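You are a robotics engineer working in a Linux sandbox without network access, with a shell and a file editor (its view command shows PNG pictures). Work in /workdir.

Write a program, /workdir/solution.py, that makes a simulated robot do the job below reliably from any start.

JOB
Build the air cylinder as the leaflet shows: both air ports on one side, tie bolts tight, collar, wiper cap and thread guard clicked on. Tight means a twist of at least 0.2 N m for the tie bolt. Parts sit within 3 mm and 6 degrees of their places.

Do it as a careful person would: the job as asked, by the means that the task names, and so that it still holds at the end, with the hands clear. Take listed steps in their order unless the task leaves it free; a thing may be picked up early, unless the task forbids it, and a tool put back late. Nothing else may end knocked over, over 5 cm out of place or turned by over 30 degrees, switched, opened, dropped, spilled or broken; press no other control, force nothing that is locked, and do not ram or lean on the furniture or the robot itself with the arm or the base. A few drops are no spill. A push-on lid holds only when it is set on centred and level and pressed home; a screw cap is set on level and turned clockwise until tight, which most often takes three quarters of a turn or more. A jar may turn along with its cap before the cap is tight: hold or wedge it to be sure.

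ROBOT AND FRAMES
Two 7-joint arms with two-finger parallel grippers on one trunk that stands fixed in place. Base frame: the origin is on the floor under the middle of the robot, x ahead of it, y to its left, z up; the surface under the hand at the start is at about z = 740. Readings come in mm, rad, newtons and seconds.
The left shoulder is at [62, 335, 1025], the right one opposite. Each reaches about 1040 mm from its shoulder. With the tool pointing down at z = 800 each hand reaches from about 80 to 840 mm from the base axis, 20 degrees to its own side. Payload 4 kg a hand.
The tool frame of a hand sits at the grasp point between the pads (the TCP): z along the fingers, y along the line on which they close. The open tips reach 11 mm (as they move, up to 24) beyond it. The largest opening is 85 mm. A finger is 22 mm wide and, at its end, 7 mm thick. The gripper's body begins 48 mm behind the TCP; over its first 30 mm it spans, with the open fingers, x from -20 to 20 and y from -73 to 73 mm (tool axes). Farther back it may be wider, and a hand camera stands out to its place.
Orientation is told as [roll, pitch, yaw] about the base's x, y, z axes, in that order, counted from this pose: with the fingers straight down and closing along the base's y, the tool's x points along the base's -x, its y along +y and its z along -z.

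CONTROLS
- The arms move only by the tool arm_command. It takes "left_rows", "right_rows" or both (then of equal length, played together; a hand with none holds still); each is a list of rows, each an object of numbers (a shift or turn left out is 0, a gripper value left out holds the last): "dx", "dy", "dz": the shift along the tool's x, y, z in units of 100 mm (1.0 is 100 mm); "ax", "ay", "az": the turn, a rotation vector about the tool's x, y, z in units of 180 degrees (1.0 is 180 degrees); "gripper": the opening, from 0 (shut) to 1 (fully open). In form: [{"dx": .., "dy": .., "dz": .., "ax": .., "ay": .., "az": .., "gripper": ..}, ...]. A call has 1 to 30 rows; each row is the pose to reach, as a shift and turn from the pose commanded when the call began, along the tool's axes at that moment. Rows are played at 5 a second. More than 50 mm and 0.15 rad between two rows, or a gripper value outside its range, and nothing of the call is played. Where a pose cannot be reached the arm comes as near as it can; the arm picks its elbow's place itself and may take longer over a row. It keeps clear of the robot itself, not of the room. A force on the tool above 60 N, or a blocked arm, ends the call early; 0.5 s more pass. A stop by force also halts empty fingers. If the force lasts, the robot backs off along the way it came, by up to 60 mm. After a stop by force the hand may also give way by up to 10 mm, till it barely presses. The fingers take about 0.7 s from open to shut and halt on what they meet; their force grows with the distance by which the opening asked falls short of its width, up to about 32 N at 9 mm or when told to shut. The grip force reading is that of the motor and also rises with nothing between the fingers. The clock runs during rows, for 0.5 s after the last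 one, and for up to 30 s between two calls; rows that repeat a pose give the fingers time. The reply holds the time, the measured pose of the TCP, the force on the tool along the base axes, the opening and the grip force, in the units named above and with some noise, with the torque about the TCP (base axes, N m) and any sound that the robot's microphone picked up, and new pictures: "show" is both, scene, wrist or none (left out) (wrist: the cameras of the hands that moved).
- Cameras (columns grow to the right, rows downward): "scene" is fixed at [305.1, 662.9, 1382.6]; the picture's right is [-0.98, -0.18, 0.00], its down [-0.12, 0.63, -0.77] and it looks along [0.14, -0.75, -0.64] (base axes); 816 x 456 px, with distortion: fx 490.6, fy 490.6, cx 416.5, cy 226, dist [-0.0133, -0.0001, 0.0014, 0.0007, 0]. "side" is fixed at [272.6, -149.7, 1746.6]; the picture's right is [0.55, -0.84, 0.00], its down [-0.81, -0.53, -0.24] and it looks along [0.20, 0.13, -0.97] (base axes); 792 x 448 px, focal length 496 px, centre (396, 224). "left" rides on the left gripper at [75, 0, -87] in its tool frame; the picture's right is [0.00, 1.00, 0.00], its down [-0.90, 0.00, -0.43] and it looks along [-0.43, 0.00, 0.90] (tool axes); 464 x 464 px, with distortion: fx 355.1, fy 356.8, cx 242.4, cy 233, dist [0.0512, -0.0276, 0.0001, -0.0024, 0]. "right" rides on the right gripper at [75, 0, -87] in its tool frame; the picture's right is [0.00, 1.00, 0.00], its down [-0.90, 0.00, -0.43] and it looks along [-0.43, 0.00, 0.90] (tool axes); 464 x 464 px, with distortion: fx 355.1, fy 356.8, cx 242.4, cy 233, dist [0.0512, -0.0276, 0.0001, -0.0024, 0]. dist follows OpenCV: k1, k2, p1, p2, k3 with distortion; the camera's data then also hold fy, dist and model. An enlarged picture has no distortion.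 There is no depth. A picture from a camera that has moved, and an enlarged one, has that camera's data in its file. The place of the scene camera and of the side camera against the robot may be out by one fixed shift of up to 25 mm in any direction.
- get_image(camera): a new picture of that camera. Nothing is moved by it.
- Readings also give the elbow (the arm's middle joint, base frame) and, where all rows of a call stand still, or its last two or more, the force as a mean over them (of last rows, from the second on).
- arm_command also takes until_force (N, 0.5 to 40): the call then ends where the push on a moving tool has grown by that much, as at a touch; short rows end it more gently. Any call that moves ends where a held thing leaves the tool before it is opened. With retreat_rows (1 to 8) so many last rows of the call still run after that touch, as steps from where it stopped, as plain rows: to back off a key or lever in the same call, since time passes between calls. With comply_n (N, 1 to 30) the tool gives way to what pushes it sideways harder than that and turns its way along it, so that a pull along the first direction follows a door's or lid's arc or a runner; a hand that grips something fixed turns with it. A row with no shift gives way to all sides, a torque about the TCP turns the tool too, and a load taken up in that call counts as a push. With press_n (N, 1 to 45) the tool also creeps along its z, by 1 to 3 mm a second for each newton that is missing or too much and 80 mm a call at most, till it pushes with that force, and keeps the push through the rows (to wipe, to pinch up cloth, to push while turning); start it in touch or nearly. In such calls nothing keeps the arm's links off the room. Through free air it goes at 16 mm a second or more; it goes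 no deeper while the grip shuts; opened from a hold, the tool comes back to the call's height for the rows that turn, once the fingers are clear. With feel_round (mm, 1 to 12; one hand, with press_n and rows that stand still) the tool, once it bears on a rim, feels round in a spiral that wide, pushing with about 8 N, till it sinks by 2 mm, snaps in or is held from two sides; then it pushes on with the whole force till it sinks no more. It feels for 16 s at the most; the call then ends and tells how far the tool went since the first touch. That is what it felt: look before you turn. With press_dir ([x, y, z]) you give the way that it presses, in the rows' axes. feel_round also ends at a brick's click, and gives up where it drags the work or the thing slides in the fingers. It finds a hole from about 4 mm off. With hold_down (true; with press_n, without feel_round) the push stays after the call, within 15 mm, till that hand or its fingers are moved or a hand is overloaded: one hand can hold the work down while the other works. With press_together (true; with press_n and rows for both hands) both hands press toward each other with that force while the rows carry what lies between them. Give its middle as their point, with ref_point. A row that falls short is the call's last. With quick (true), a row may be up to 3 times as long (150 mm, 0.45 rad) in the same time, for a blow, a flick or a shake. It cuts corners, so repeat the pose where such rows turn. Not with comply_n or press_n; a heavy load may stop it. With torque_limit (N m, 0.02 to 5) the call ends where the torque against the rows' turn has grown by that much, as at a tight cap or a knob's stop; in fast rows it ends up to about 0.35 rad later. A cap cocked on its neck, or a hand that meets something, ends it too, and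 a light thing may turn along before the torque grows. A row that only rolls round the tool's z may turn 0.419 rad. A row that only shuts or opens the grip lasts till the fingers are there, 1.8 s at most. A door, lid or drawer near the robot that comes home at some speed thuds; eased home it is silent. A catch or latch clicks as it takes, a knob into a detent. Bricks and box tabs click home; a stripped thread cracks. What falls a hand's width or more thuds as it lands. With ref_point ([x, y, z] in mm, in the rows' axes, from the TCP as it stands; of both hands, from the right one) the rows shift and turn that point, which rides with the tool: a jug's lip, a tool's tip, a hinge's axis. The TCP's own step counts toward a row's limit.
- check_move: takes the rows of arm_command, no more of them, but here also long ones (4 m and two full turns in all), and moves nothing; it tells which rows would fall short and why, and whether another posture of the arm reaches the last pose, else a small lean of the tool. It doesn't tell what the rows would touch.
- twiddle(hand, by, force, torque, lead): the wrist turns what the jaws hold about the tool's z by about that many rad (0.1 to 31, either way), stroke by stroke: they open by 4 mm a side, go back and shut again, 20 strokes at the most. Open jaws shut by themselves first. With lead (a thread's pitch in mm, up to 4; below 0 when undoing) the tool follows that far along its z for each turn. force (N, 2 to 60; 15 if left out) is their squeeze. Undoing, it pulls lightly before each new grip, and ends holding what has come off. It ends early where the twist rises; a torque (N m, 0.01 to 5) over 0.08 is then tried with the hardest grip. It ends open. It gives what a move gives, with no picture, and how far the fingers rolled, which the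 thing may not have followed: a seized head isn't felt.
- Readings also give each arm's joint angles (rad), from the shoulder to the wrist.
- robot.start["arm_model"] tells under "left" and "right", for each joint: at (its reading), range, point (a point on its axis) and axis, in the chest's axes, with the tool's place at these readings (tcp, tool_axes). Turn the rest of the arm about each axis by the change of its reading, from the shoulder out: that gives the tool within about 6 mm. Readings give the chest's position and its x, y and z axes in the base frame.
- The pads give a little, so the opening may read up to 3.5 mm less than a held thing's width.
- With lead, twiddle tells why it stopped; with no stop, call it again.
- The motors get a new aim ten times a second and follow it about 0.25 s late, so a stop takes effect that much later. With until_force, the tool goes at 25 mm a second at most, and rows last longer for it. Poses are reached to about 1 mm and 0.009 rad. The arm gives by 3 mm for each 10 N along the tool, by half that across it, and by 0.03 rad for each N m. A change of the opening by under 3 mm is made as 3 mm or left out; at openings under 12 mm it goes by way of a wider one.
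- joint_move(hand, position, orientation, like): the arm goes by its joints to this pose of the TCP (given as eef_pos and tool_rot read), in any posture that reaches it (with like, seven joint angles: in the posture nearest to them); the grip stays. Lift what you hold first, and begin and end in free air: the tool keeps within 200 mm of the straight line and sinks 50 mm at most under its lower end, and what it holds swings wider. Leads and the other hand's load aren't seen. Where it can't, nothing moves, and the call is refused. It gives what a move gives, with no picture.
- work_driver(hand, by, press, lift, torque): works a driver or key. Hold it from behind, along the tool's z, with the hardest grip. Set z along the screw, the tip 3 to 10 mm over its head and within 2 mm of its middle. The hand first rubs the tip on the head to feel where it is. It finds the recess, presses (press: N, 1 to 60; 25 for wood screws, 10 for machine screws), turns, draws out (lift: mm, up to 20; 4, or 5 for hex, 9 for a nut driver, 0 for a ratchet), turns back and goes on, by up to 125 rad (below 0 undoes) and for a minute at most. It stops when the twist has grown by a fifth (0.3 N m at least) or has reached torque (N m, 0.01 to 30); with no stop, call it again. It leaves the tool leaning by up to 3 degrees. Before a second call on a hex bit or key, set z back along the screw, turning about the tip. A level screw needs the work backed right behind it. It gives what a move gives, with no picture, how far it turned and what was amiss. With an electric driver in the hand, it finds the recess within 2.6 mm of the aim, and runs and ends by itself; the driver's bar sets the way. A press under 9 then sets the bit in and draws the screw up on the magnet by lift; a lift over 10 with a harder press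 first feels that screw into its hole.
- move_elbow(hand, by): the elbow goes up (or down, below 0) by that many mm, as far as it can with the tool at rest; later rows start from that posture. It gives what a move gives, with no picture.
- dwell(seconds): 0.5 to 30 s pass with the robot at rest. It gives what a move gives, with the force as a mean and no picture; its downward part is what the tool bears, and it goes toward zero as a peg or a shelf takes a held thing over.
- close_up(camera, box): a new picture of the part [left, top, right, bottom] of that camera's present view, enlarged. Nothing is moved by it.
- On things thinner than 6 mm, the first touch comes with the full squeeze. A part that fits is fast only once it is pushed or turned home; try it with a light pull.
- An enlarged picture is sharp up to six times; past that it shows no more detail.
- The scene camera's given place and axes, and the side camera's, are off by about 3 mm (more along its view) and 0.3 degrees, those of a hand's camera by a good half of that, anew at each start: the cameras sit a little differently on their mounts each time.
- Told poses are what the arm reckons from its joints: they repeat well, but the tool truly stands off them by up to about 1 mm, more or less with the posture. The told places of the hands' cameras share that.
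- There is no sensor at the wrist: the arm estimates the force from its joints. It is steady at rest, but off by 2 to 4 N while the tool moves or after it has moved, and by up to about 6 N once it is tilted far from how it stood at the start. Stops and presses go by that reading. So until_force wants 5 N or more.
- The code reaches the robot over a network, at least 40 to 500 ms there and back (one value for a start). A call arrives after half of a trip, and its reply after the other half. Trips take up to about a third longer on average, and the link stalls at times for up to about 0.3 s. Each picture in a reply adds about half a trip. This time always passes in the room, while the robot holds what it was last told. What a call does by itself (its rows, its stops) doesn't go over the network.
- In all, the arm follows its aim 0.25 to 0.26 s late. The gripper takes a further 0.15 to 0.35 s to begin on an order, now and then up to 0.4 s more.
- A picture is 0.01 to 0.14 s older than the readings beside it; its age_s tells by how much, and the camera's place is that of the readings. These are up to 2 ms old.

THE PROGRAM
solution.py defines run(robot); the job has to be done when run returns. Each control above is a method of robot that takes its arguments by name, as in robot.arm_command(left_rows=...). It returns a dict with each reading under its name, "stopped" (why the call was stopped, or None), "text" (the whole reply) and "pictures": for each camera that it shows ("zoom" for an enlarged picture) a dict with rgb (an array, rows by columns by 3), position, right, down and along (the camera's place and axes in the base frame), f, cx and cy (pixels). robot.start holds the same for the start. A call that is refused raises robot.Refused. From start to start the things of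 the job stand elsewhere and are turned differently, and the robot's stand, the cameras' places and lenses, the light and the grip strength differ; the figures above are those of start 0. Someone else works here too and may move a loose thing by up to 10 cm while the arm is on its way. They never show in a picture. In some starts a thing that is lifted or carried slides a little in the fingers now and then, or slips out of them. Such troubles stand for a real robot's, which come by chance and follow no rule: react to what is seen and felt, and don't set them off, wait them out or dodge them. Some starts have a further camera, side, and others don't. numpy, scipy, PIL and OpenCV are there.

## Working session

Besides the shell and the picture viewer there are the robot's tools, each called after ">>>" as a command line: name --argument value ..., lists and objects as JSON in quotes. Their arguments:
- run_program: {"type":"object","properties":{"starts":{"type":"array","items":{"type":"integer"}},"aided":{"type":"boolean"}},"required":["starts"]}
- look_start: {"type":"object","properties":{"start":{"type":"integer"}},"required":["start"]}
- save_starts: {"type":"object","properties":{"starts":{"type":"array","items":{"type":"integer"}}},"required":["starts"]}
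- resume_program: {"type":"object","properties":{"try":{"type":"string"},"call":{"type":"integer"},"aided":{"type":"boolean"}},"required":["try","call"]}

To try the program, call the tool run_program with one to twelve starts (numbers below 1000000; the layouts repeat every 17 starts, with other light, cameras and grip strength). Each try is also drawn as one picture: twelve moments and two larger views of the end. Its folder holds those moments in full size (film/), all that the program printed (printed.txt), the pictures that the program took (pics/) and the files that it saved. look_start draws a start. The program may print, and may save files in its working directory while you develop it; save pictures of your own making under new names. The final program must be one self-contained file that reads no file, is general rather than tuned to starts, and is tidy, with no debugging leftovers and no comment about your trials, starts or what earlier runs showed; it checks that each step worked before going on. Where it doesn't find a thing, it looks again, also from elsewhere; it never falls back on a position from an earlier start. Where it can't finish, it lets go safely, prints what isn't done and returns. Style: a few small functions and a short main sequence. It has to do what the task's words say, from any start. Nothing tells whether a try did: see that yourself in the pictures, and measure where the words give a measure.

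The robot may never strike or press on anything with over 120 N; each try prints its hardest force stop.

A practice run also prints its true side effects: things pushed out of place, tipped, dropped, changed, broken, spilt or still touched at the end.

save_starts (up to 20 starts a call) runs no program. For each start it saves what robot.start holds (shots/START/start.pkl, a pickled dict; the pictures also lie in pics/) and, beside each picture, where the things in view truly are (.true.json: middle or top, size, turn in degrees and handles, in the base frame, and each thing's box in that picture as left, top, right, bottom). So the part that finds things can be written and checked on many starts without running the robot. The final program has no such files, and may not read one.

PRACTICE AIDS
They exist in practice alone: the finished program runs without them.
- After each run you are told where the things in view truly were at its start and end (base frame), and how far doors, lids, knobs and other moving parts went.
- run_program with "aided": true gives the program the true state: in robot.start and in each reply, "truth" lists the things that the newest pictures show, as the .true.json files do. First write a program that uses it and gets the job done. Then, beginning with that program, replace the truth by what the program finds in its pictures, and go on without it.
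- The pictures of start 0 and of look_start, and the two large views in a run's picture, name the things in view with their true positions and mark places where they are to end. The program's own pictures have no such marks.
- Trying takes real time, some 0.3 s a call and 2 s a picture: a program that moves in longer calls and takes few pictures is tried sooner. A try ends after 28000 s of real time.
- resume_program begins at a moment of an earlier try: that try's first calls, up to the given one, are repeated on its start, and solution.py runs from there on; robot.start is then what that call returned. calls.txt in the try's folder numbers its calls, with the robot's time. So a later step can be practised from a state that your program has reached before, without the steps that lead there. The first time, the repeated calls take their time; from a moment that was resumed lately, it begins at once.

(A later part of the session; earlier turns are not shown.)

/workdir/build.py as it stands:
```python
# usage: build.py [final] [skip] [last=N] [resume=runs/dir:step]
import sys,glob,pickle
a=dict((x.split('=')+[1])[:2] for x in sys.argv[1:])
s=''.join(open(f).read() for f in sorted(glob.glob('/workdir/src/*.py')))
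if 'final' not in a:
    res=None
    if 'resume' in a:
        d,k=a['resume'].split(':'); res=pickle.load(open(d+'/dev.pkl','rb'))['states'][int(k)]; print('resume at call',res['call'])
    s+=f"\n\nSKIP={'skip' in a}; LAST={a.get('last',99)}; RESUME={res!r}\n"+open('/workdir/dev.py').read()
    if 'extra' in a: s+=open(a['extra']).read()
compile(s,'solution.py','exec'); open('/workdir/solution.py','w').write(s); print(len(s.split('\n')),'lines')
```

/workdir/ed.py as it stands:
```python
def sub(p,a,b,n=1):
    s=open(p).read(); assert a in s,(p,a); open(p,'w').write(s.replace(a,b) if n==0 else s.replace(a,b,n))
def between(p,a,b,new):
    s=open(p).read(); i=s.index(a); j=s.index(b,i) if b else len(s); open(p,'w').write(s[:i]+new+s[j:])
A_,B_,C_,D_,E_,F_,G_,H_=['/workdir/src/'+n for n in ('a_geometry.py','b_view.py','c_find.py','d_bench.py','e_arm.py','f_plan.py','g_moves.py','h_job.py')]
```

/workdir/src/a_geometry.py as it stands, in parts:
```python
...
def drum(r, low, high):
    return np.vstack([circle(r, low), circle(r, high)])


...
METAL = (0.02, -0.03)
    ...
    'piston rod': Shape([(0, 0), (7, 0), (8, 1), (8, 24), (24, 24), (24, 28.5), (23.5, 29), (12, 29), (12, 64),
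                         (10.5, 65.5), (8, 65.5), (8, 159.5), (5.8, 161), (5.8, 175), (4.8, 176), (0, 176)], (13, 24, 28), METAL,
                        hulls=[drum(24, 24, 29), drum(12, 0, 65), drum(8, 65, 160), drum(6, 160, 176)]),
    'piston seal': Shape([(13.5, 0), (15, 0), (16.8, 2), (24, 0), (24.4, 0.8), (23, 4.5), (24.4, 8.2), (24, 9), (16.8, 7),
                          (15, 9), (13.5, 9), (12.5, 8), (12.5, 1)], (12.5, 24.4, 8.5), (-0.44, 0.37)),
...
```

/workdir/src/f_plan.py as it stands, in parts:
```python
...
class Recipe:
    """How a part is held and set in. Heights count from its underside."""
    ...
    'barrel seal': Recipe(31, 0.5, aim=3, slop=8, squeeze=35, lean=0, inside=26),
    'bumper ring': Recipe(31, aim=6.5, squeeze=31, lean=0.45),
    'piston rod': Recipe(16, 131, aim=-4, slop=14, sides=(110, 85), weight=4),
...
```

>>> run_program --starts '[59,35,48,63]' --aided true

```text
start 59: the program ran to its end; ended at 693 s after 256 calls; force stops 0; side effects: none; picture: runs/048_start59/film.png
truly, at the start (base frame, mm): cylinder base middle [400.0, -32.0, 762.0], turned -85.0 degrees; barrel seal middle [565.0, -140.0, 755.0], turned -90.0 degrees; bumper ring middle [328.0, -224.0, 744.0], turned 101.0 degrees; piston rod middle [466.0, -237.0, 828.0], turned 104.0 degrees; piston seal middle [592.0, 52.0, 744.0], turned 118.0 degrees; guide ring middle [488.0, -162.0, 745.0], turned 175.0 degrees; magnet ring middle [341.0, 147.0, 744.0], turned -107.0 degrees; piston seal middle [289.0, -421.0, 744.0], turned -127.0 degrees; piston disc middle [474.0, -349.0, 744.0], turned 170.0 degrees; cylinder barrel middle [558.0, -35.0, 788.0], turned -103.0 degrees; stepped seal middle [286.0, 23.0, 745.0], turned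 70.0 degrees; cylinder head middle [385.0, -434.0, 759.0], turned -6.0 degrees; guide bush middle [695.0, -415.0, 753.0], turned 70.0 degrees; tie bolt middle [566.0, -211.0, 826.0], turned -90.0 degrees; tie bolt middle [566.0, -267.0, 826.0], turned -90.0 degrees; tie bolt middle [566.0, -323.0, 826.0], turned -90.0 degrees
truly, at the end (base frame, mm): cylinder base middle [400.0, -32.0, 762.0], turned -85.0 degrees; barrel seal middle [565.0, -140.0, 755.0], turned -90.0 degrees; bumper ring middle [327.0, -222.0, 744.0], turned 101.0 degrees; piston rod middle [466.0, -237.0, 828.0], turned 104.0 degrees; piston seal middle [592.0, 52.0, 744.0], turned 118.0 degrees; guide ring middle [488.0, -162.0, 745.0], turned 175.0 degrees; magnet ring middle [341.0, 147.0, 744.0], turned -107.0 degrees; piston seal middle [289.0, -421.0, 744.0], turned -127.0 degrees; piston disc middle [474.0, -349.0, 744.0], turned 170.0 degrees; cylinder barrel middle [558.0, -35.0, 788.0], turned -103.0 degrees; stepped seal middle [286.0, 23.0, 745.0], turned 70.0 degrees; cylinder head middle [385.0, -434.0, 759.0], turned -6.0 degrees; guide bush middle [695.0, -415.0, 753.0], turned 70.0 degrees; tie bolt middle [566.0, -211.0, 826.0], turned -90.0 degrees; tie bolt middle [566.0, -267.0, 826.0], turned -90.0 degrees; tie bolt middle [566.0, -323.0, 826.0], turned -90.0 degrees
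0.3 1 right held w 32.5 [-0.7  0.3  0.7] [ 0.2  0.2 -0.2]
0.3 0 right held w 32.5 [-0.6 -0.3  0.7] [ 0.1  0.1 -0.1]
0.3 -0.7 right held w 32.5 [-1.2  0.1  1.4] [-0.1  0.4 -0.1]
-0.3 1 right held w 32.0 [-0.3  0.2  0.1] [-0.1  0.  -0.2]
-0.3 0 right held w 32.5 [-1.4  0.8  1.6] [-0.8 -1.2 -0.2]
-0.3 -0.7 right held w 32.5 [-1.4  0.3  1.5] [-0.4 -0.9  1.5]
0.45 1 right held w 32.5 [ 0.  -0.8  0.4] [ 0.2  0.1 -0.4]
0.45 0 right held w 32.5 [-0.7 -0.   1. ] [ 0.1  0.1 -0.3]
0.45 -0.7 right held w 32.5 [-0.6 -0.3  0.7] [-0.2  0.3 -0.1]
-0.45 1 right held w 32.5 [-0.6 -0.2  0.8] [ 0.1 -0.2 -0.3]
-0.45 0 right held w 30.8 [-0.5 -0.1  0.7] [-0.  -0.  -0.3]
-0.45 -0.7 right held w 32.0 [-0.6 -0.3  0.4] [-0.  -0.1 -0.4]

start 35: the program ran to its end; ended at 706 s after 255 calls; force stops 0; side effects: none; picture: runs/048_start35/film.png
truly, at the start (base frame, mm): cylinder base middle [443.0, 56.0, 762.0], turned -93.0 degrees; barrel seal middle [565.0, -40.0, 755.0], turned -90.0 degrees; bumper ring middle [445.0, 288.0, 744.0], turned -57.0 degrees; piston rod middle [734.0, -277.0, 828.0], turned 149.0 degrees; piston seal middle [304.0, -208.0, 744.0], turned -150.0 degrees; guide ring middle [454.0, -122.0, 745.0], turned -133.0 degrees; magnet ring middle [427.0, 171.0, 744.0], turned 165.0 degrees; piston seal middle [316.0, -46.0, 744.0], turned 158.0 degrees; piston disc middle [347.0, 59.0, 744.0], turned -172.0 degrees; cylinder barrel middle [588.0, 57.0, 788.0], turned -100.0 degrees; stepped seal middle [585.0, 157.0, 745.0], turned -107.0 degrees; cylinder head middle [421.0, -221.0, 759.0], turned -81.0 degrees; guide bush middle [489.0, -336.0, 753.0], turned -67.0 degrees; tie bolt middle [566.0, -111.0, 826.0], turned -90.0 degrees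; tie bolt middle [566.0, -167.0, 826.0], turned -90.0 degrees; tie bolt middle [566.0, -223.0, 826.0], turned -90.0 degrees
truly, at the end (base frame, mm): cylinder base middle [443.0, 56.0, 762.0], turned -93.0 degrees; barrel seal middle [565.0, -40.0, 755.0], turned -90.0 degrees; bumper ring middle [358.0, 336.0, 744.0], turned -49.0 degrees; piston rod middle [734.0, -277.0, 828.0], turned 149.0 degrees; piston seal middle [304.0, -208.0, 744.0], turned -150.0 degrees; guide ring middle [454.0, -122.0, 745.0], turned -133.0 degrees; magnet ring middle [427.0, 171.0, 744.0], turned 165.0 degrees; piston seal middle [316.0, -46.0, 744.0], turned 158.0 degrees; piston disc middle [347.0, 59.0, 744.0], turned -172.0 degrees; cylinder barrel middle [588.0, 57.0, 788.0], turned -100.0 degrees; stepped seal middle [585.0, 157.0, 745.0], turned -107.0 degrees; cylinder head middle [421.0, -221.0, 759.0], turned -81.0 degrees; guide bush middle [489.0, -336.0, 753.0], turned -67.0 degrees; tie bolt middle [566.0, -111.0, 826.0], turned -90.0 degrees; tie bolt middle [566.0, -167.0, 826.0], turned -90.0 degrees; tie bolt middle [566.0, -223.0, 826.0], turned -90.0 degrees
0.3 1 left held w 32.4 [-1.   0.3  1.7] [-1.2  1.3  1.2]
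0.3 0 the bumper ring is not where it was
0.3 -0.7 left held w 32.0 [ 0.2 -0.4  0.7] [-0.   0.1 -0.2]
-0.3 1 left held w 30.8 [ 3.2 -0.7  9.7] [-8.8 -4.9 -3.4]
-0.3 0 left held w 32.0 [-2.  -0.3  1.3] [-1.2 -0.9  0.1]
-0.3 -0.7 left held w 31.6 [-0.5 -0.4  1.2] [-0.8 -0.5 -0.1]
0.45 1 left held w 30.0 [-0.9 -0.1  0.4] [ 1.2 -0.2 -1.2]
0.45 0 left held w 32.0 [-1.3  0.2  1.7] [ 0.7  0.7 -0.3]
0.45 -0.7 left held w 31.6 [-0.6 -0.2  0.9] [ 0.1  0.2 -0.3]
-0.45 1 left held w 32.0 [-0.   0.1  0.2] [-0.2 -0.2 -0.4]
-0.45 0 left held w 32.0 [-0.5 -0.3  0.8] [-0.4 -0.4 -0.2]
-0.45 -0.7 left held w 31.6 [-0.2 -0.  -0.3] [-0.2 -0.1  0.2]

start 48: the program ran to its end; ended at 717 s after 255 calls; force stops 0; side effects: none; picture: runs/048_start48/film.png
truly, at the start (base frame, mm): cylinder base middle [439.0, 54.0, 762.0], turned -91.0 degrees; barrel seal middle [565.0, -40.0, 755.0], turned -90.0 degrees; bumper ring middle [329.0, 21.0, 744.0], turned 67.0 degrees; piston rod middle [305.0, -250.0, 828.0], turned -81.0 degrees; piston seal middle [497.0, -89.0, 744.0], turned 93.0 degrees; guide ring middle [676.0, -219.0, 745.0], turned 137.0 degrees; magnet ring middle [468.0, 269.0, 744.0], turned -135.0 degrees; piston seal middle [540.0, 37.0, 744.0], turned 50.0 degrees; piston disc middle [416.0, -58.0, 744.0], turned 12.0 degrees; cylinder barrel middle [348.0, 254.0, 788.0], turned -74.0 degrees; stepped seal middle [571.0, 133.0, 745.0], turned -150.0 degrees; cylinder head middle [432.0, -257.0, 759.0], turned -83.0 degrees; guide bush middle [299.0, 131.0, 753.0], turned -132.0 degrees; tie bolt middle [566.0, -111.0, 826.0], turned -90.0 degrees; tie bolt middle [566.0, -167.0, 826.0], turned -90.0 degrees; tie bolt middle [566.0, -223.0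, 826.0], turned -90.0 degrees
truly, at the end (base frame, mm): cylinder base middle [439.0, 54.0, 762.0], turned -91.0 degrees; barrel seal middle [565.0, -40.0, 755.0], turned -90.0 degrees; bumper ring middle [328.0, 16.0, 744.0], turned 64.0 degrees; piston rod middle [305.0, -250.0, 828.0], turned -81.0 degrees; piston seal middle [497.0, -89.0, 744.0], turned 93.0 degrees; guide ring middle [676.0, -219.0, 745.0], turned 137.0 degrees; magnet ring middle [468.0, 269.0, 744.0], turned -135.0 degrees; piston seal middle [540.0, 37.0, 744.0], turned 50.0 degrees; piston disc middle [416.0, -58.0, 744.0], turned 12.0 degrees; cylinder barrel middle [348.0, 254.0, 788.0], turned -74.0 degrees; stepped seal middle [571.0, 133.0, 745.0], turned -150.0 degrees; cylinder head middle [432.0, -257.0, 759.0], turned -83.0 degrees; guide bush middle [299.0, 131.0, 753.0], turned -132.0 degrees; tie bolt middle [566.0, -111.0, 826.0], turned -90.0 degrees; tie bolt middle [566.0, -167.0, 826.0], turned -90.0 degrees; tie bolt middle [566.0, -223.0, 826.0], turned -90.0 degrees
0.3 1 left held w 31.2 [-1.2  0.   1.4] [-0.9  0.7  0.5]
0.3 0 left held w 32.0 [-0.9  0.6  1.5] [-0.2  0.3 -0. ]
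0.3 -0.7 left held w 32.0 [-0.3  0.1  0.5] [-0.   0.1  0.3]
-0.3 1 left held w 32.0 [-0.6  0.1  0.3] [-0.3 -0.6  0.2]
-0.3 0 left held w 32.0 [ 0.2 -0.2  0.4] [ 0.2 -0.4 -0.1]
-0.3 -0.7 left held w 32.0 [-0.2 -0.5  0.8] [ 0.1 -0.5 -0.1]
0.45 1 left held w 32.0 [-0.6  0.3  0.9] [1.5 0.4 0.1]
0.45 0 left held w 32.0 [-0.9  0.3  1.1] [ 1.2  0.5 -1. ]
0.45 -0.7 left held w 32.0 [-1.   0.2  1. ] [ 0.7  0.4 -1.1]
-0.45 1 left held w 32.0 [ 0.  -0.5  0.3] [-0.2 -0.3  1.2]
-0.45 0 left held w 32.0 [-0.1 -0.   0.3] [-0.3 -0.5  1.3]
-0.45 -0.7 left held w 32.0 [-0.  -0.1  0.4] [-0.3 -0.4  0.3]

start 63: the program ran to its end; ended at 642 s after 256 calls; force stops 0; side effects: none; picture: runs/048_start63/film.png
truly, at the start (base frame, mm): cylinder base middle [502.0, -117.0, 762.0], turned 148.0 degrees; barrel seal middle [715.0, -90.0, 755.0], turned -90.0 degrees; bumper ring middle [509.0, -246.0, 744.0], turned -7.0 degrees; piston rod middle [869.0, -270.0, 828.0], turned -106.0 degrees; piston seal middle [555.0, -386.0, 744.0], turned -59.0 degrees; guide ring middle [461.0, -444.0, 745.0], turned -35.0 degrees; magnet ring middle [414.0, 109.0, 744.0], turned 92.0 degrees; piston seal middle [416.0, -256.0, 744.0], turned 124.0 degrees; piston disc middle [787.0, -199.0, 744.0], turned 5.0 degrees; cylinder barrel middle [725.0, 126.0, 788.0], turned 152.0 degrees; stepped seal middle [669.0, 241.0, 745.0], turned 73.0 degrees; cylinder head middle [604.0, -266.0, 759.0], turned -90.0 degrees; guide bush middle [461.0, -332.0, 753.0], turned -133.0 degrees; tie bolt middle [716.0, -161.0, 826.0], turned -90.0 degrees; tie bolt middle [716.0, -217.0, 826.0], turned -90.0 degrees; tie bolt middle [716.0, -273.0, 826.0], turned -90.0 degrees
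truly, at the end (base frame, mm): cylinder base middle [502.0, -117.0, 762.0], turned 148.0 degrees; barrel seal middle [715.0, -90.0, 755.0], turned -90.0 degrees; bumper ring middle [510.0, -245.0, 744.0], turned -10.0 degrees; piston rod middle [869.0, -270.0, 828.0], turned -106.0 degrees; piston seal middle [555.0, -386.0, 744.0], turned -59.0 degrees; guide ring middle [461.0, -444.0, 745.0], turned -35.0 degrees; magnet ring middle [414.0, 109.0, 744.0], turned 92.0 degrees; piston seal middle [416.0, -256.0, 744.0], turned 124.0 degrees; piston disc middle [787.0, -199.0, 744.0], turned 5.0 degrees; cylinder barrel middle [725.0, 126.0, 788.0], turned 152.0 degrees; stepped seal middle [669.0, 241.0, 745.0], turned 73.0 degrees; cylinder head middle [604.0, -266.0, 759.0], turned -90.0 degrees; guide bush middle [461.0, -332.0, 753.0], turned -133.0 degrees; tie bolt middle [716.0, -161.0, 826.0], turned -90.0 degrees; tie bolt middle [716.0, -217.0, 826.0], turned -90.0 degrees; tie bolt middle [716.0, -273.0, 826.0], turned -90.0 degrees
0.3 1 right held w 32.5 [-0.8 -0.6  0.8] [0.6 0.2 3.1]
0.3 0 right held w 32.0 [-0.4 -0.5  0.6] [-0.5  0.7  0.1]
0.3 -0.7 right held w 31.6 [-0.5 -0.   0.5] [-0.   0.   0.3]
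-0.3 1 right held w 31.6 [-1.1  0.1  0.9] [ 0.  -1.5 -4. ]
-0.3 0 right held w 31.6 [-0.9 -0.3  0.9] [-0.4 -0.9 -3.3]
-0.3 -0.7 right held w 30.4 [-0.9 -0.3  1.3] [-1.  -0.5  0. ]
0.45 1 right held w 32.5 [-0.8 -0.3  1.4] [-0.4  0.6 -0. ]
0.45 0 right held w 32.0 [-1.4 -0.3  2. ] [-0.3  0.7  0.1]
0.45 -0.7 right held w 31.6 [-0.8 -0.4  1.5] [ 0.6 -0.4 -1.2]
-0.45 1 right held w 30.8 [-1.2 -0.3  0.8] [ 0.5  0.8 -4.5]
-0.45 0 right held w 30.4 [-1.  -0.3  1.5] [ 1.7 -2.1  3.4]
-0.45 -0.7 right held w 32.0 [-0.9 -0.7  1.1] [ 0.7  0.2 -0.1]
```

```bash
cd /workdir; python3 - <<'E'
from ed import *
sub(F_,"'bumper ring': Recipe(31, aim=6.5,","'bumper ring': Recipe(31, 0, aim=6.5,")
sub(A_,"""                         (10.5, 65.5), (8, 65.5), (8, 159.5), (5.8, 161), (5.8, 175), (4.8, 176), (0, 176)], (13, 24, 28), METAL,
                        hulls=[drum(24, 24, 29), drum(12, 0, 65), drum(8, 65, 160), drum(6, 160, 176)]),
""","""                         (10.5, 65.5), (8, 65.5), (8, 159.5), (5.8, 161), (5.8, 175), (4.8, 176), (0, 176)],
                        (13, 24, 28), METAL, hulls=[drum(24, 24, 29), drum(12, 0, 65), drum(8, 65, 160), drum(6, 160, 176)]),
""")
E
awk 'length>125{print FILENAME": "FNR": "length}' src/*.py; cat src/b_view.py src/c_find.py
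```

```text
# ---------------------------------------------------------------- pictures

def edge_field(image, blur):
    """Edge strength (0 to 1) with the direction of the edge's normal as a doubled complex angle."""
    soft = cv2.GaussianBlur(image, (0, 0), blur)
    g = cv2.Sobel(soft, -1, 1, 0) + 1j * cv2.Sobel(soft, -1, 0, 1)
    return (g * g).sum(2) / (np.linalg.norm(g, axis=2) + 20) ** 2


class View:
    """A picture with its camera.

    `hidden` marks the pixels that nearer things cover; `layers` are the pictures whose edges count.
    """

    def __init__(self, picture, correction=np.zeros(6), grey=None):
        self.told = picture
        axes = np.array([picture['right'], picture['down'], picture['along']]).T
        self.eye = picture['position'] + axes @ correction[:3]
        self.axes = axes @ turn(correction[3:] / 100)
        self.focal = np.array([picture['f'], picture.get('fy', picture['f'])])
        self.centre = np.array([picture['cx'], picture['cy']])
        self.dist = np.array(picture.get('dist', np.zeros(5)), float)
        self.rgb = picture['rgb'].astype(np.float32)
        self.soft = cv2.GaussianBlur(self.rgb, (0, 0), 0.8)
        self.hidden, self.hand = np.zeros((2, *self.rgb.shape[:2]), np.uint8)
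        self.grey = np.log(np.median(self.rgb[:len(self.rgb) * 2 // 3:4, ::4], (0, 1)) + 10) if grey is None else grey
        self.layers, self.fields, self.plans = [self.rgb], {}, {}

    def field(self, blur):
        if blur not in self.fields:
            self.fields[blur] = np.mean([edge_field(layer, blur) for layer in self.layers], 0)
        return self.fields[blur]

    def depth(self, P):
        return (P - self.eye) @ self.axes[:, 2]

    def project(self, P):
        d = (P - self.eye) @ self.axes
        x, y = np.moveaxis(np.clip(d[..., :2] / np.maximum(d[..., 2:], 1), -1.5, 1.5), -1, 0)
        k1, k2, p1, p2 = self.dist[:4]
        r2 = x * x + y * y
        s = 1 + k1 * r2 + k2 * r2 * r2 + 2 * p1 * y + 2 * p2 * x
        return np.stack([x * s + p2 * r2, y * s + p1 * r2], -1) * self.focal + self.centre

    def ray(self, uv):
        xy = cv2.undistortPoints(((np.reshape(uv, (-1, 1, 2)) - self.centre) / self.focal), np.eye(3), self.dist)[:, 0]
        return unit(np.c_[xy, np.ones(len(xy))] @ self.axes.T)

    def hide(self, solids):
        for solid in solids:
            solid = solid[self.depth(solid) > 10]
            if len(solid) > 2:
                cv2.fillConvexPoly(self.hidden, cv2.convexHull(self.project(solid).astype(np.int32)), 1)
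        return self

    def hide_hand(self, solids):
        """Hides the pads, and what is black where the rest of the hand may be."""
        light = np.log(self.soft + 10).max(2) - self.grey.max()
        self.hide(solids[4:]).hidden &= cv2.dilate((light < -0.55).astype(np.uint8), np.ones((9, 9)))
        self.hand = self.hide(solids[:4]).hidden.copy()
        return self

    def hide_only(self, solids):
        self.hidden = self.hand.copy()
        return self.hide(solids)

    def sample(self, image, uv, blank=0):
        """The image's nearest pixels; `blank` outside the picture and where it is hidden."""
        u, v = np.moveaxis(np.rint(uv).astype(int), -1, 0)
        height, width = self.hidden.shape
        cu, cv = u.clip(2, width - 3), v.clip(2, height - 3)
        return np.where((cu == u) & (cv == v) & (self.hidden[cv, cu] == 0), image[cv, cu], blank)

    def shows(self, P):
        return self.sample(self.hidden, self.project(P), 1) == 0

    def tints(self, rgb):
        """Log red/green, log blue/green and log brightness, against the picture's median."""
        c = np.log(rgb + 10) - self.grey
        return np.stack([c[..., 0] - c[..., 1], c[..., 2] - c[..., 1], c.max(-1)], -1)

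    def colours(self, P):
        """The tints at those of the points that are visible."""
        u, v = np.rint(self.project(P[self.shows(P)])).astype(int).T
        return self.tints(self.rgb[v, u]) if len(u) else np.zeros((1, 3))

    def plan(self, height, area, pixel):
        """The edge field of a level plane over `area` (x range, y range), as seen from straight above."""
        if height not in self.plans:
            x, y = np.meshgrid(np.arange(*area[0], pixel), np.arange(*area[1], pixel))
            uv = self.project(np.dstack([x, y, np.full(x.shape, height)])).astype(np.float32)
            image = cv2.remap(self.rgb, uv[..., 0], uv[..., 1], cv2.INTER_LINEAR)
            self.plans = {height: (x, y, uv, edge_field(image, 0.8))}
        return self.plans[height]

    def outline(self, shape, at, Q):
        """The visible edge points of a shape, with their pixels and their normals in the picture."""
        P, T = shape.edges(np.linalg.solve(Q, self.eye - at))
        P, T = at + P @ Q.T, T @ Q.T
        P, T = P[self.shows(P)], T[self.shows(P)]
        uv = self.project(P)
        return P, uv, unit(self.project(P + 0.1 * T) - uv)[:, ::-1] * [-1, 1]

    def scores(self, outline, shifts, step, share=1):
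        """How well an outline lies on edges after each of these shifts, which are `step` apart."""
        P, uv, normal = outline
        moves = np.stack([self.project(P + share * way) - uv for way in LEVEL])
        blur = round(max(0.7, 0.8 * step * self.focal[0] / self.depth(P).mean()), 1)
        return (self.sample(self.field(blur), uv + np.tensordot(shifts, moves, 1)) * (normal @ [1, -1j]) ** 2).real.mean(1)

    def search(self, shape, at, Q, reach, pivot=np.inf):
        """The best level shift of an outline within `reach`, and its score. A pivot height stays put."""
        P, *_ = outline = self.outline(shape, at, Q)
        if len(P) < 20:
            return at, 0.0
        step = max(0.3, 0.7 * self.depth(P).mean() / self.focal[0], reach / 25)
        ticks = np.arange(-reach, reach + step / 2, step)
        shifts = np.array(list(product(ticks, ticks, [0])))
        scores = self.scores(outline, shifts, step, 1 - (P - at) @ Q[:, 2:] / pivot)
        return at + shifts[scores.argmax()], scores.max()

    def pull(self, uv, normal, spread):
        """How far along their normals the nearest edges lie from these pixels, and how clear they are."""
        d = np.arange(-np.ceil(3 * spread) - 1, np.ceil(3 * spread) + 1.1, 0.5)
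        X = (uv[:, None] + normal[:, None] * d[:, None]).astype(np.float32)
        strips = cv2.remap(self.soft, X[..., 0], X[..., 1], cv2.INTER_LINEAR, borderMode=cv2.BORDER_REPLICATE)
        slope = np.linalg.norm(np.gradient(strips, d, axis=1), axis=2)
        bell = np.exp(-0.5 * (d / spread) ** 2)
        weight = slope * slope / (slope + 6) * bell + 1e-9
        return weight @ d / weight.sum(1), weight.sum(1) / (weight.sum(1) + 2 * bell.sum())

    def fit(self, shape, at, Q, reach, play, deep=0, frame=LEVEL):
        """The pose near a guess, also up to `deep` along the line of sight, and its score."""
        sight, fits = unit(at + Q[:, 2] * shape.face[2] - self.eye), []
        for d in np.arange(-deep, deep + 1, 1.5):
            pose = self.search(shape, at + sight * d, Q, reach)[0], Q
            for spreads in ((6, 5, 4, 3, 3, 2), (2, 2, 1.5, 1.5, 1, 1, 1)):
                pose = refine([self], shape, *pose, play, spreads, frame)
            fits.append((*pose, self.search(shape, *pose, 0)[1]))
        return max(fits, key=lambda t: t[2] - 0.015 * gap(t[0], at))

    def in_sight(self, part):
        """The share of a part's edges that the picture can show."""
        return self.shows(part.point(part.gauge.edges((self.eye - part.at) @ part.Q)[0])).mean()


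def refine(views, shape, at, Q, play, spreads, frame=LEVEL):
    """Settles an outline on the edges of the views. `play` is the expected error along the frame's axes and about them."""
    outlines = [(view, *view.outline(shape, at, Q)) for view in views]
    outlines = [(view, P, normal) for view, P, _, normal in outlines if len(P) >= 20]
    if not outlines:
        return at, Q
    x, stiffness, middle = np.zeros(6), (np.array(play) + 1e-6) ** -2.0, outlines[0][1].mean(0)
    for spread in spreads:
        A, b = np.diag(stiffness), -x * stiffness
        for view, P, normal in outlines:
            arms = (P - middle) @ turn(frame @ x[3:]).T
            P = middle + frame @ x[:3] + arms
            uv = view.project(P)
            offset, weight = view.pull(uv, normal, spread)
            ways = [*frame.T, *(np.cross(axis, arms) for axis in frame.T)]
            J = np.array([((view.project(P + way / 1000) - uv) * normal).sum(1) * 1000 for way in ways])
            A, b = A + J * weight / 4 @ J.T, b + J * weight / 4 @ offset * 1.5
        x += np.linalg.solve(A, b)
    return middle + frame @ x[:3] + turn(frame @ x[3:]) @ (at - middle), turn(frame @ x[3:]) @ Q


# ---------------------------------------------------------------- finding parts

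LONG = ('piston rod', 'barrel', 'tie bolt')


def hue_match(tints, shape):
    return 1 / (1 + (gap(tints, [*shape.colour, 0]) / (0.12 + 0.35 * np.linalg.norm(shape.colour))) ** 4)


def colour_match(view, part):
    """The share of the part's upper face that has the right colour and is evenly bright."""
    inner, outer, height = part.gauge.face
    height -= min(5, part.shape.height / 2) * (tilt(part.Q) > 0.6)
    radii = inner + min(2, (outer - inner) / 2), (inner + outer) / 2
    seen = view.colours(part.point(np.vstack([circle(r, height, 24) for r in radii])))
    light = np.median(seen[:, 2])
    plausible = part.gauge.light[0] < light < part.gauge.light[1]
    return plausible * np.mean(hue_match(seen, part.shape) / (1 + ((seen[:, 2] - light) / 0.55) ** 4))


def judge(view, part, reach):
    """How well the view shows the part within `reach` of this place (0 to 1), and the part moved there."""
    at, score = view.search(part.gauge, part.at, part.Q, reach)
    part = Part(part.name, at, part.Q)
    return score * colour_match(view, part) * np.sqrt(view.in_sight(part)), part


def credible(view, part, score):
    """Whether a close look bears a part out. Glare or shade may spoil its colour."""
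    return score * (0.3 + 0.7 * colour_match(view, part)) > 0.14


def best_sight(views, part, reach):
    return max((judge(view, part, reach) for view in views), key=lambda t: t[0])


def face_port(view, part):
    """Turns a base or a head by quarter turns so that its x axis points to the brass and blue air port."""
    def evidence(Q):
        nut, collet = (view.colours(part.at + box((x, x + 3), (-4, 4), (z, z + 3), 2) @ Q.T) @ [1, -1, 0]
                       for x, z in ((43, part.shape.plate - 10), (51, part.shape.plate - 10)))
        return np.percentile(nut, 80) - np.percentile(collet, 20)
    part.Q = max((part.Q @ rz(k * np.pi / 2) for k in range(4)), key=evidence)
    return evidence(part.Q)


def dark_bore(view, part):
    """Near 1 for the through bore of the head, near 0 for the shallow socket of the base."""
    darkest = np.percentile(view.colours(part.point(np.vstack([circle(r, 25) for r in (2, 5, 8)])))[:, 2], 10)
    return 1 / (1 + np.exp((darkest + 0.75) / 0.1))


@lru_cache(None)
def stencils(name, pixel):
    """The outline of a part's upper face as kernels for an edge field, one for each heading worth trying."""
    shape = SHAPES[name]
    if shape.plate:
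        P, T = shape.edges(1000 * UP)
        P, T = P[gap(P, 0) > 30], T[gap(P, 0) > 30]
    else:
        P = np.vstack([circle(r, 0, 90) for r in shape.face[:2] if r > 0])
        T = unit(np.cross(UP, P))
    half, kernels = int(gap(P, 0).max() / pixel) + 2, []
    for yaw in np.radians(np.arange(0, 90, 5) if shape.plate else [0]):
        kernel = np.zeros((2 * half + 1,) * 2, complex)
        i, j, _ = (np.rint(P @ rz(yaw).T / pixel).astype(int).clip(-half, half) + half).T
        np.add.at(kernel, (j, i), -(T @ rz(yaw).T @ [1, 1j, 0]) ** 2 / len(P))
        kernels.append((yaw, kernel))
    return kernels


def upright_candidates(view, name, floor, area, most=4, pixel=1.25):
    """Places in `area` (x range, y range) where the part may stand at height `floor`, with their scores."""
    shape = SHAPES[name]
    area = tuple((max(low, middle - 320), min(high, middle + 320)) for (low, high), middle in zip(area, view.eye))
    if any(high - low < 60 for low, high in area):
        return []
    x, y, uv, field = view.plan(4 * round((floor + shape.face[2]) / 4), area, pixel)
    field = field * (view.sample(view.hidden, uv, 1) == 0)
    yaws, kernels = zip(*stencils(name, pixel))
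    maps = np.array([cv2.filter2D(field.real, -1, k.real) + cv2.filter2D(field.imag, -1, k.imag) for k in kernels])
    best, found = maps.max(0), []
    for _ in range(5 * most):
        j, i = np.unravel_index(best.argmax(), best.shape)
        if best[j, i] < 0.05 or len(found) == most:
            break
        cv2.circle(best, (i, j), int(0.6 * shape.face[1] / pixel), -1, -1)
        part = Part(name, np.array([x[j, i], y[j, i], floor]), rz(yaws[maps[:, j, i].argmax()]))
        if colour_match(view, part) > 0.2:
            score, part = judge(view, part, 2)
            if shape.plate:
                score *= np.clip(face_port(view, part), 0.5, 1)
            if shape.plate and floor == TABLE:
                score *= 1 - 0.6 * abs(dark_bore(view, part) - (name == 'head'))
            found.append((score, part))
    return found


def walls(shape):
    """The straight stretches of a profile, as radius, lower end and upper end."""
    return [(r, z, z2) for (r, z), (r2, z2) in zip(shape.profile, shape.profile[1:]) if r == r2 and z2 > z + 2]


def long_evidence(view, shape, at, axis):
    """For many places and axes of a long part: how well the edges show both of its flanks, and its rims."""
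    flanks = np.array([(0.9 * r, z) for r, a, b in walls(shape) for z in np.arange(a + 2, b, 4)])
    rims = np.array([(r, z) for r, a, b in walls(shape) for z in (a, b)])
    across = unit(np.cross(axis, at - view.eye))
    course = (unit(view.project(at + shape.height * axis) - view.project(at)) @ [1, -1j])[:, None] ** 2

    def edges(P, way):
        uv = view.project(at[:, None] + P[:, :1] * way[:, None] + P[:, 1:] * axis[:, None])
        return (view.sample(view.field(1.0), uv) * course).real

    return (np.minimum(-edges(flanks, across), -edges(flanks, -across)).clip(0) @ np.sqrt(flanks[:, 0])
            + sum(edges(rims, side * np.cross(axis, across)) for side in (-1, 1)) @ np.sqrt(rims[:, 0]) / 2)


def along_edges(view, shape, area):
    """For each straight edge in the picture: the places and axes in which a long part on the table fits it best."""
    shaft, low, high = max(walls(shape), key=lambda wall: wall[2] - wall[1])
    segments, guesses = cv2.createLineSegmentDetector().detect(view.rgb.mean(2).astype(np.uint8))[0], []
    for ends in [] if segments is None else segments.reshape(-1, 2, 2).astype(float):
        first, last = view.ray(ends)
        sight, across = unit(first + last), unit(np.cross(first, last))
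        distance = (view.eye[2] - TABLE - 30) / max(-sight[2], 0.1)
        if (not 0.2 * (high - low) < np.linalg.norm(last - first) * distance < 1.3 * shape.height
                or view.sample(view.hidden, ends.mean(0), 1) or not within(area, view.eye + distance * sight)):
            continue
        angle = np.radians(np.arange(0, 360, 3))[:, None]
        axes = np.cos(angle) * sight + np.sin(angle) * unit(last - first)
        axes = axes[(axes[:, 2] > -0.4) & (abs(axes @ sight) < 0.9)]
        lift = (np.outer(gap(axes, 0), shape.profile[:, 0]) - np.outer(axes[:, 2], shape.profile[:, 1])).max(1)
        choices = product(range(len(axes)), np.arange(low, high, 3), np.linspace(-shaft, shaft, 5))
        k, station, offset = np.array(list(choices)).T
        axis, lift = axes[k.astype(int)], lift[k.astype(int)]
        at = view.eye + offset[:, None] * across - station[:, None] * axis
        at += sight * ((TABLE + lift - at[:, 2]) / sight[2])[:, None]
        scores = long_evidence(view, shape, at, axis) - 100 * ~(within(area, at) & within(area, at + shape.height * axis))
        best = np.argsort(-scores)[:min(1000, (scores > 0).sum())]
        guesses += [(scores.max(), at[best], axis[best])] * (len(best) > 0)
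    return sorted(guesses, key=lambda t: -t[0])[:8]


def long_guesses(views, name, area):
    """Rough poses in which a long part may lie or lean on the table, with their evidence."""
    guesses = []
    for _, at, axis in [guess for view in views for guess in along_edges(view, SHAPES[name], area)]:
        scores = sum(long_evidence(view, SHAPES[name], at, axis) for view in views)
        part = Part(name, at[scores.argmax()], along(axis[scores.argmax()]))
        guesses.append((scores.max() / (0.5 + sum(view.in_sight(part) for view in views)), part))
    return guesses


def blobs(views, name, points):
    """Those three of the points at which the views most agree on the colour of a part, or on edges if it is grey."""
    shape, votes, seen, found = SHAPES[name], 0, 0.4, []
    for view in views:
        likeness = abs(view.field(1.0)) if shape.colour is METAL else hue_match(view.tints(view.soft), shape)
        spread, uv = 0.75 * shape.face[1] * view.focal[0] / (view.eye[2] - TABLE), view.project(points)
        votes = votes + np.sqrt(view.sample(cv2.GaussianBlur(likeness * (view.hidden == 0), (0, 0), spread), uv))
        seen = seen + (view.sample(view.hidden, uv, 1) == 0)
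    votes = votes / seen
    for _ in range(3):
        found.append(points[votes.argmax()])
        votes[gap(points, found[-1]) < 50] = 0
    return found


def short_guesses(views, name, middle):
    """Rough poses, at any tilt, of a short part whose middle is near this point, with their evidence."""
    shape, guesses = SHAPES[name], []
    shifts = np.array(list(product(np.linspace(-12, 12, 11), repeat=3)))
    for slope in np.linspace(0, np.pi, 13)[:7 if shape.reversible or shape.plate else 13]:
        yaws = np.linspace(0, 2 * np.pi, max(1, int(24 * np.sin(slope))), False)
        for yaw, spin in product(yaws, SPINS[:6 if shape.plate else 1]):
            Q = rz(yaw) @ ry(slope) @ rz(spin)
            outlines = [(view, view.outline(shape, middle - Q @ shape.middle, Q)) for view in views]
            scores = sum(view.scores([x[::len(P) // 90 + 1] for x in (P, *rest)], shifts, 1.6)
                         for view, (P, *rest) in outlines if len(P) >= 20) + 0 * shifts[:, 0]
            guesses.append((scores.max(), Part(name, middle + shifts[scores.argmax()] - Q @ shape.middle, Q)))
    return guesses


def agreement(views, part):
    """How well the views show the part (0 to 1), as far as they have it in sight."""
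    return sum(judge(view, part, 1)[0] for view in views) / (sum(np.sqrt(view.in_sight(part)) for view in views) + 0.3)


def settled(views, guesses):
    """The best of these rough poses fitted to all views, with their scores, the best first."""
    found = []
    for _, part in sorted(guesses, key=lambda t: -t[0])[:16]:
        for spreads in ((4, 3, 3, 2, 2), (2, 1.5, 1.5, 1, 1, 1)):
            part.at, part.Q = refine(views, part.shape, part.at, part.Q, (3, 3, 3, 0.1, 0.1, 0.1), spreads)
        found.append((agreement(views, part), part))
    return sorted(found, key=lambda t: -t[0])


def locate(views, corners, around, reach):
    """The level pose of a fixture, near `around`, in which its outline through `corners` fits the views best."""
    sides = [np.linspace(a, b, int(np.linalg.norm(b - a) / 14) + 3) for a, b in zip(corners, np.roll(corners, -1, 0))]
    P, T = np.vstack([side[1:-1] for side in sides]), np.vstack([unit(side[2:] - side[1:-1]) for side in sides])
    at, yaw = np.array(around, float), 0.0
    for reach, step, sweep, blur in ((reach, 6, 0.2, 3.0), (12, 1.5, 0.04, 1.0)):
        ticks = np.arange(-reach, reach + 1, step)
        places, yaws = at + list(product(ticks, ticks, [0])), yaw + np.linspace(-sweep, sweep, 9)
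        scores = np.zeros((len(yaws), len(places)))
        for (k, angle), view in product(enumerate(yaws), views):
            X = P @ rz(angle).T
            tangent = unit(view.project(at + X + T @ rz(angle).T) - view.project(at + X)) @ [1, -1j]
            scores[k] -= (view.sample(view.field(blur), view.project(places[:, None] + X)) * tangent ** 2).real.mean(1)
        k, i = np.unravel_index(scores.argmax(), scores.shape)
        at, yaw = places[i], yaws[k]
    return at, rz(yaw), scores.max()
```

```bash
cd /workdir; cat src/d_bench.py
```

```text
# ---------------------------------------------------------------- the bench

MARGINS = (-2, 0, 2, 4, 8, 14, 24)
CROWDING = np.array([np.inf, 16, 8, 4, 2, 0.8, 0.3, 0])  # cost by the number of margins that are kept
RACK_TOP = np.array([(-25, -43, 42), (25, -43, 42), (25, -267, 42), (-25, -267, 42)], float)
LEAFLET_FACE = np.array([(0, -210, 1), (0, 210, 1), (145, 210, 251), (145, -210, 251)], float)
RAILS = 13.7  # the barrel seal is laid out on two rails of this height
# Distinct colours come first, so that the grey parts are looked for among fewer things.
PLAIN_FIRST = ('barrel seal', 'stepped seal', 'piston seal', 'piston seal', 'bumper ring', 'wiper cap', 'thread guard',
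               'collar', 'magnet ring', 'guide bush', 'head', 'base', 'piston disc', 'guide ring', 'barrel', 'piston rod',
               *['tie bolt'] * 4)


class Relief:
    """Height maps of what stands on the bench, widened by each of the margins."""
    CORNER, CELL = np.array([0, -750]), 2.0

    def __init__(self, solids):
        top = np.full((750, 600), TABLE, np.float32)
        for solid in sorted(solids, key=lambda s: s[:, 2].max()):
            cells = np.rint((solid[:, :2] - self.CORNER) / self.CELL).astype(np.int32)
            cv2.fillConvexPoly(top, cv2.convexHull(cells), float(solid[:, 2].max()))
        discs = [cv2.getStructuringElement(cv2.MORPH_ELLIPSE, (abs(m) + 1,) * 2) for m in MARGINS]
        self.maps = [(cv2.erode if m < 0 else cv2.dilate)(top, disc) for m, disc in zip(MARGINS, discs)]

    def cells(self, P):
        i, j = np.moveaxis(np.rint((P[..., :2] - self.CORNER) / self.CELL).astype(int), -1, 0)
        return j.clip(0, 749) * 600 + i.clip(0, 599)

    def room(self, P):
        """The level distance from each point to the nearest thing."""
        free = (self.maps[1] <= TABLE).astype(np.uint8)
        return self.CELL * cv2.distanceTransform(free, cv2.DIST_L2, 5).take(self.cells(P))

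    def rises(self, P, slack=np.inf):
        """For each margin: how far each set of points has to go up to keep it. `slack` caps the margin below."""
        cells, z = self.cells(P), P[..., 2]
        return np.array([(top.take(cells) + np.minimum(m, slack) - z).max(-1) for m, top in zip(MARGINS, self.maps)])

    def crowding(self, P, slack=np.inf):
        return CROWDING[(self.rises(P, slack) <= 0.01).sum(0)]


class Bench:
    """What stands where: the furniture, the loose parts, and the cylinder as far as it is built."""

    def __init__(self):
        self.rack = self.leaflet = None
        self.loose, self.built = [], []

    @property
    def base(self):
        return self.built[0]

    def add(self, part):
        (self.built if part.name == 'base' else self.loose).append(part)

    def remove(self, part):
        self.loose, self.built = ([p for p in parts if p is not part] for parts in (self.loose, self.built))

    def missing(self):
        known = [part.name for part in self.loose + self.built]
        return [name for name in SHAPES if known.count(name) < PLAIN_FIRST.count(name)]

    def on_rack(self, P):
        return self.rack[0] + np.asarray(P, float) @ self.rack[1].T

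    def racked(self, views):
        """The bolts that stand in the rack."""
        slots = [Part('tie bolt', self.on_rack((0, -71 - 56 * k, 5.5)), self.rack[1]) for k in range(4)]
        return [bolt for score, bolt in (best_sight(views, slot, 5) for slot in slots) if score > 0.25]

    def fixtures(self):
        at, Q = self.leaflet
        slabs = [at + box((x - 2, 280 - 0.8 * x), (-212, 212), (0, 1.75 * (x + 10))) @ Q.T for x in range(0, 150, 10)]
        return slabs + [self.on_rack(box((-26, 26), ys, (0, top))) for ys, top in (((-267, -43), 42), ((-345, -267), 26))]

    def surroundings(self):
        """The stand of the barrel seal, the table's two open edges, the two walls, and the work place beyond the tape."""
        return [self.on_rack(box(*spans)) for spans in (
            ((-26, 26), (-43, 38), (0, RAILS - 1)),
            ((-340, 335), (-465, -436), (0, 0.1)), ((-500, -310), (-460, 900), (0, 0.1)),
            ((-900, 500), (-800, -457), (0, 900)), ((335, 600), (-800, 900), (0, 900)),
            ((-320, 335), (460, 900), (0, 80)), ((80, 335), (460, 900), (0, 300)))]

    def solids(self, without=()):
        return self.fixtures() + [s for part in self.loose + self.built if part not in without for s in part.solids()]

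    def relief(self, without=()):
        return Relief(self.solids(without) + self.surroundings() if self.rack else [])

    def beside(self, point):
        """The solids other than those that stand round this point."""
        return self.solids([part for part in self.loose + self.built if gap(part.at, point) < 10])

    def flush_with(self, goal, reach=45):
        """The built parts that the fingers come down on by design when they set a part on the cylinder."""
        on_cylinder = self.built and gap(goal.at, self.base.at) < reach
        return [part for part in self.built if on_cylinder and part.name not in ('piston rod', 'tie bolt')]

    def in_front_of(self, part, height):
        """What may cover a view from above onto the part at this height."""
        return [np.maximum(s, [-np.inf, -np.inf, height]) for s in self.solids([part]) if s[:, 2].max() > height + 1]

    def area(self, near=np.zeros(3), reach=np.inf):
        """The x range and the y range of the work place, or of what lies within reach of a point."""
        low, high = self.on_rack([(-345, -465, 0), (335, 450, 0)])
        return tuple(zip(np.maximum(low, near - reach), np.minimum(high, near + reach)))[:2]

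    def free_places(self):
        return self.on_rack(list(product(range(-280, 200, 12), range(-390, 340, 12), [0])))

    def shift_cylinder(self, anchor, at, Q):
        """Takes the built parts along to where one of them has been seen."""
        spin, old = rz(heading(Q @ anchor.Q.T)), anchor.at.copy()
        for part in self.built:
            part.at, part.Q = np.append(at[:2], old[2]) + spin @ (part.at - old), spin @ part.Q

    def anchor(self):
        """The square part that is on top of the cylinder, by which it is located."""
        return [part for part in self.built if part.shape.plate][-1]

    def find_fixtures(self, views):
        at, Q, score = locate(views, RACK_TOP, (650, -90, TABLE), 240)
        if score < 0.8:
            raise Trouble('the bolt rack is not in sight')
        self.rack = at, Q
        self.leaflet = locate(views, LEAFLET_FACE, self.on_rack((100, 165, 0)), 90)[:2]

    def find(self, views, name):
        found = [c for view in views * (name != 'tie bolt') for c in upright_candidates(view, name, TABLE, self.area())
                 if gap(c[1].at, self.rack[0]) > 35]
        if name == 'barrel seal':
            found += [c for view in views for c in upright_candidates(view, name, TABLE + RAILS, self.area())
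                      if gap(c[1].at, self.rack[0]) < 25]
        score, part = max(found, key=lambda t: t[0], default=(0, None))
        return part if score > 0.4 else None

    def perches(self, area):
        """Points over an area at which the middle of a fallen part may be: just above the table or above other things."""
        P = np.stack(np.meshgrid(*(np.arange(*span, 4) for span in (*area, (TABLE + 4, TABLE + 200)))), -1).reshape(-1, 3)
        relief = Relief(self.fixtures()[-2:] + [s for part in self.loose + self.built for s in part.solids()])
        return P[P[:, 2] < relief.maps[-1].take(relief.cells(P)) + 28]

    def lookalikes(self, name):
        """The solids of the known things that could be taken for this part."""
        shape, parts = SHAPES[name], self.loose + self.built
        if shape.colour is METAL:
            return self.solids() + self.surroundings()[:3]
        return (self.fixtures()[:-2] + [p.solids()[-1] for p in parts if p.shape.plate]
                + [s for p in parts if hue_match(np.array([*p.shape.colour, 0]), shape) > 0.1 for s in p.solids()])

    def hints(self, views, name):
        """The places at which a part that does not stand on the table is most likely to be."""
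        views, found = [view.hide_only(self.lookalikes(name)) for view in views], []
        if name not in LONG:
            return blobs(views, name, self.perches(self.area()))
        for _, part in settled(views, long_guesses(views, name, self.area())):
            found += [part.middle] * all(gap(part.middle, other) > 50 for other in found)
        return found[:3]

    def identify(self, views, name, near):
        """The pose in which close views of a place show a part best, and its score. Standing on the table is favoured."""
        views, area = [view.hide_only(self.lookalikes(name)) for view in views], self.area(near, 90)
        if name in LONG:
            guesses = long_guesses(views, name, self.area(near, 170))
        else:
            middle = blobs(views, name, self.perches(area))[0]
            guesses = short_guesses([view.hide_only(self.in_front_of(None, middle[2] + 6)) for view in views], name, middle)
        found = [c for c in settled(views, guesses) if np.vstack(c[1].solids())[:, 2].min() > TABLE - 6]
        for view in views * (name != 'tie bolt'):
            found += [(1.2 * agreement(views, part), part) for _, part in upright_candidates(view, name, TABLE, area, 1)]
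        score, part = max(found, key=lambda t: t[0], default=(0, None))
        if part and part.shape.plate:
            face_port(views[0], part)
        elif part and part.shape.reversible and part.Q[2, 2] < 0:
            part.at, part.Q = part.reversed()
        return score, part

    def follow_cylinder(self, views):
        """Looks for the cylinder if it does not stand where it stood."""
        anchor = self.anchor()
        if best_sight(views, anchor, 4)[0] < 0.3:
            found = [c for view in views for c in upright_candidates(view, anchor.name, anchor.at[2], self.area())]
            score, seen = max((c for c in found if gap(c[1].at, anchor.at) < 130), key=lambda t: t[0], default=(0, None))
            if score > 0.3:
                self.shift_cylinder(anchor, seen.at, seen.Q)

    def update(self, views, afresh):
        """Confirms the known parts, and looks for the others standing on the table."""
        def hide(solids):
            for view in views:
                view.hide(solids)

        if self.rack is None:
            self.find_fixtures(views)
        hide(self.fixtures()[:-2])
        if self.built:
            self.follow_cylinder(views)
        known, doubtful, self.loose = self.loose, [], self.racked(views)
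        for part in [part for part in known if part.gauge is not KNOB and not (afresh and part.upright)]:
            score, moved = best_sight(views, part, 4)
            (self.loose if score > 0.4 else doubtful).append(moved if score > 0.4 else part)
        wanted = list(PLAIN_FIRST)
        for part in self.loose + self.built:
            hide(part.solids())
            wanted.remove(part.name)
        for name in wanted:
            if name != 'barrel seal':
                hide(self.fixtures()[-2:] + self.surroundings()[:1])
            part = self.find(views, name) or next((p for p in doubtful if p.name == name and p not in self.loose), None)
            if part:
                self.add(part)
                hide(part.solids())
```

```bash
cd /workdir; python3 build.py
```

```text
1938 lines
```

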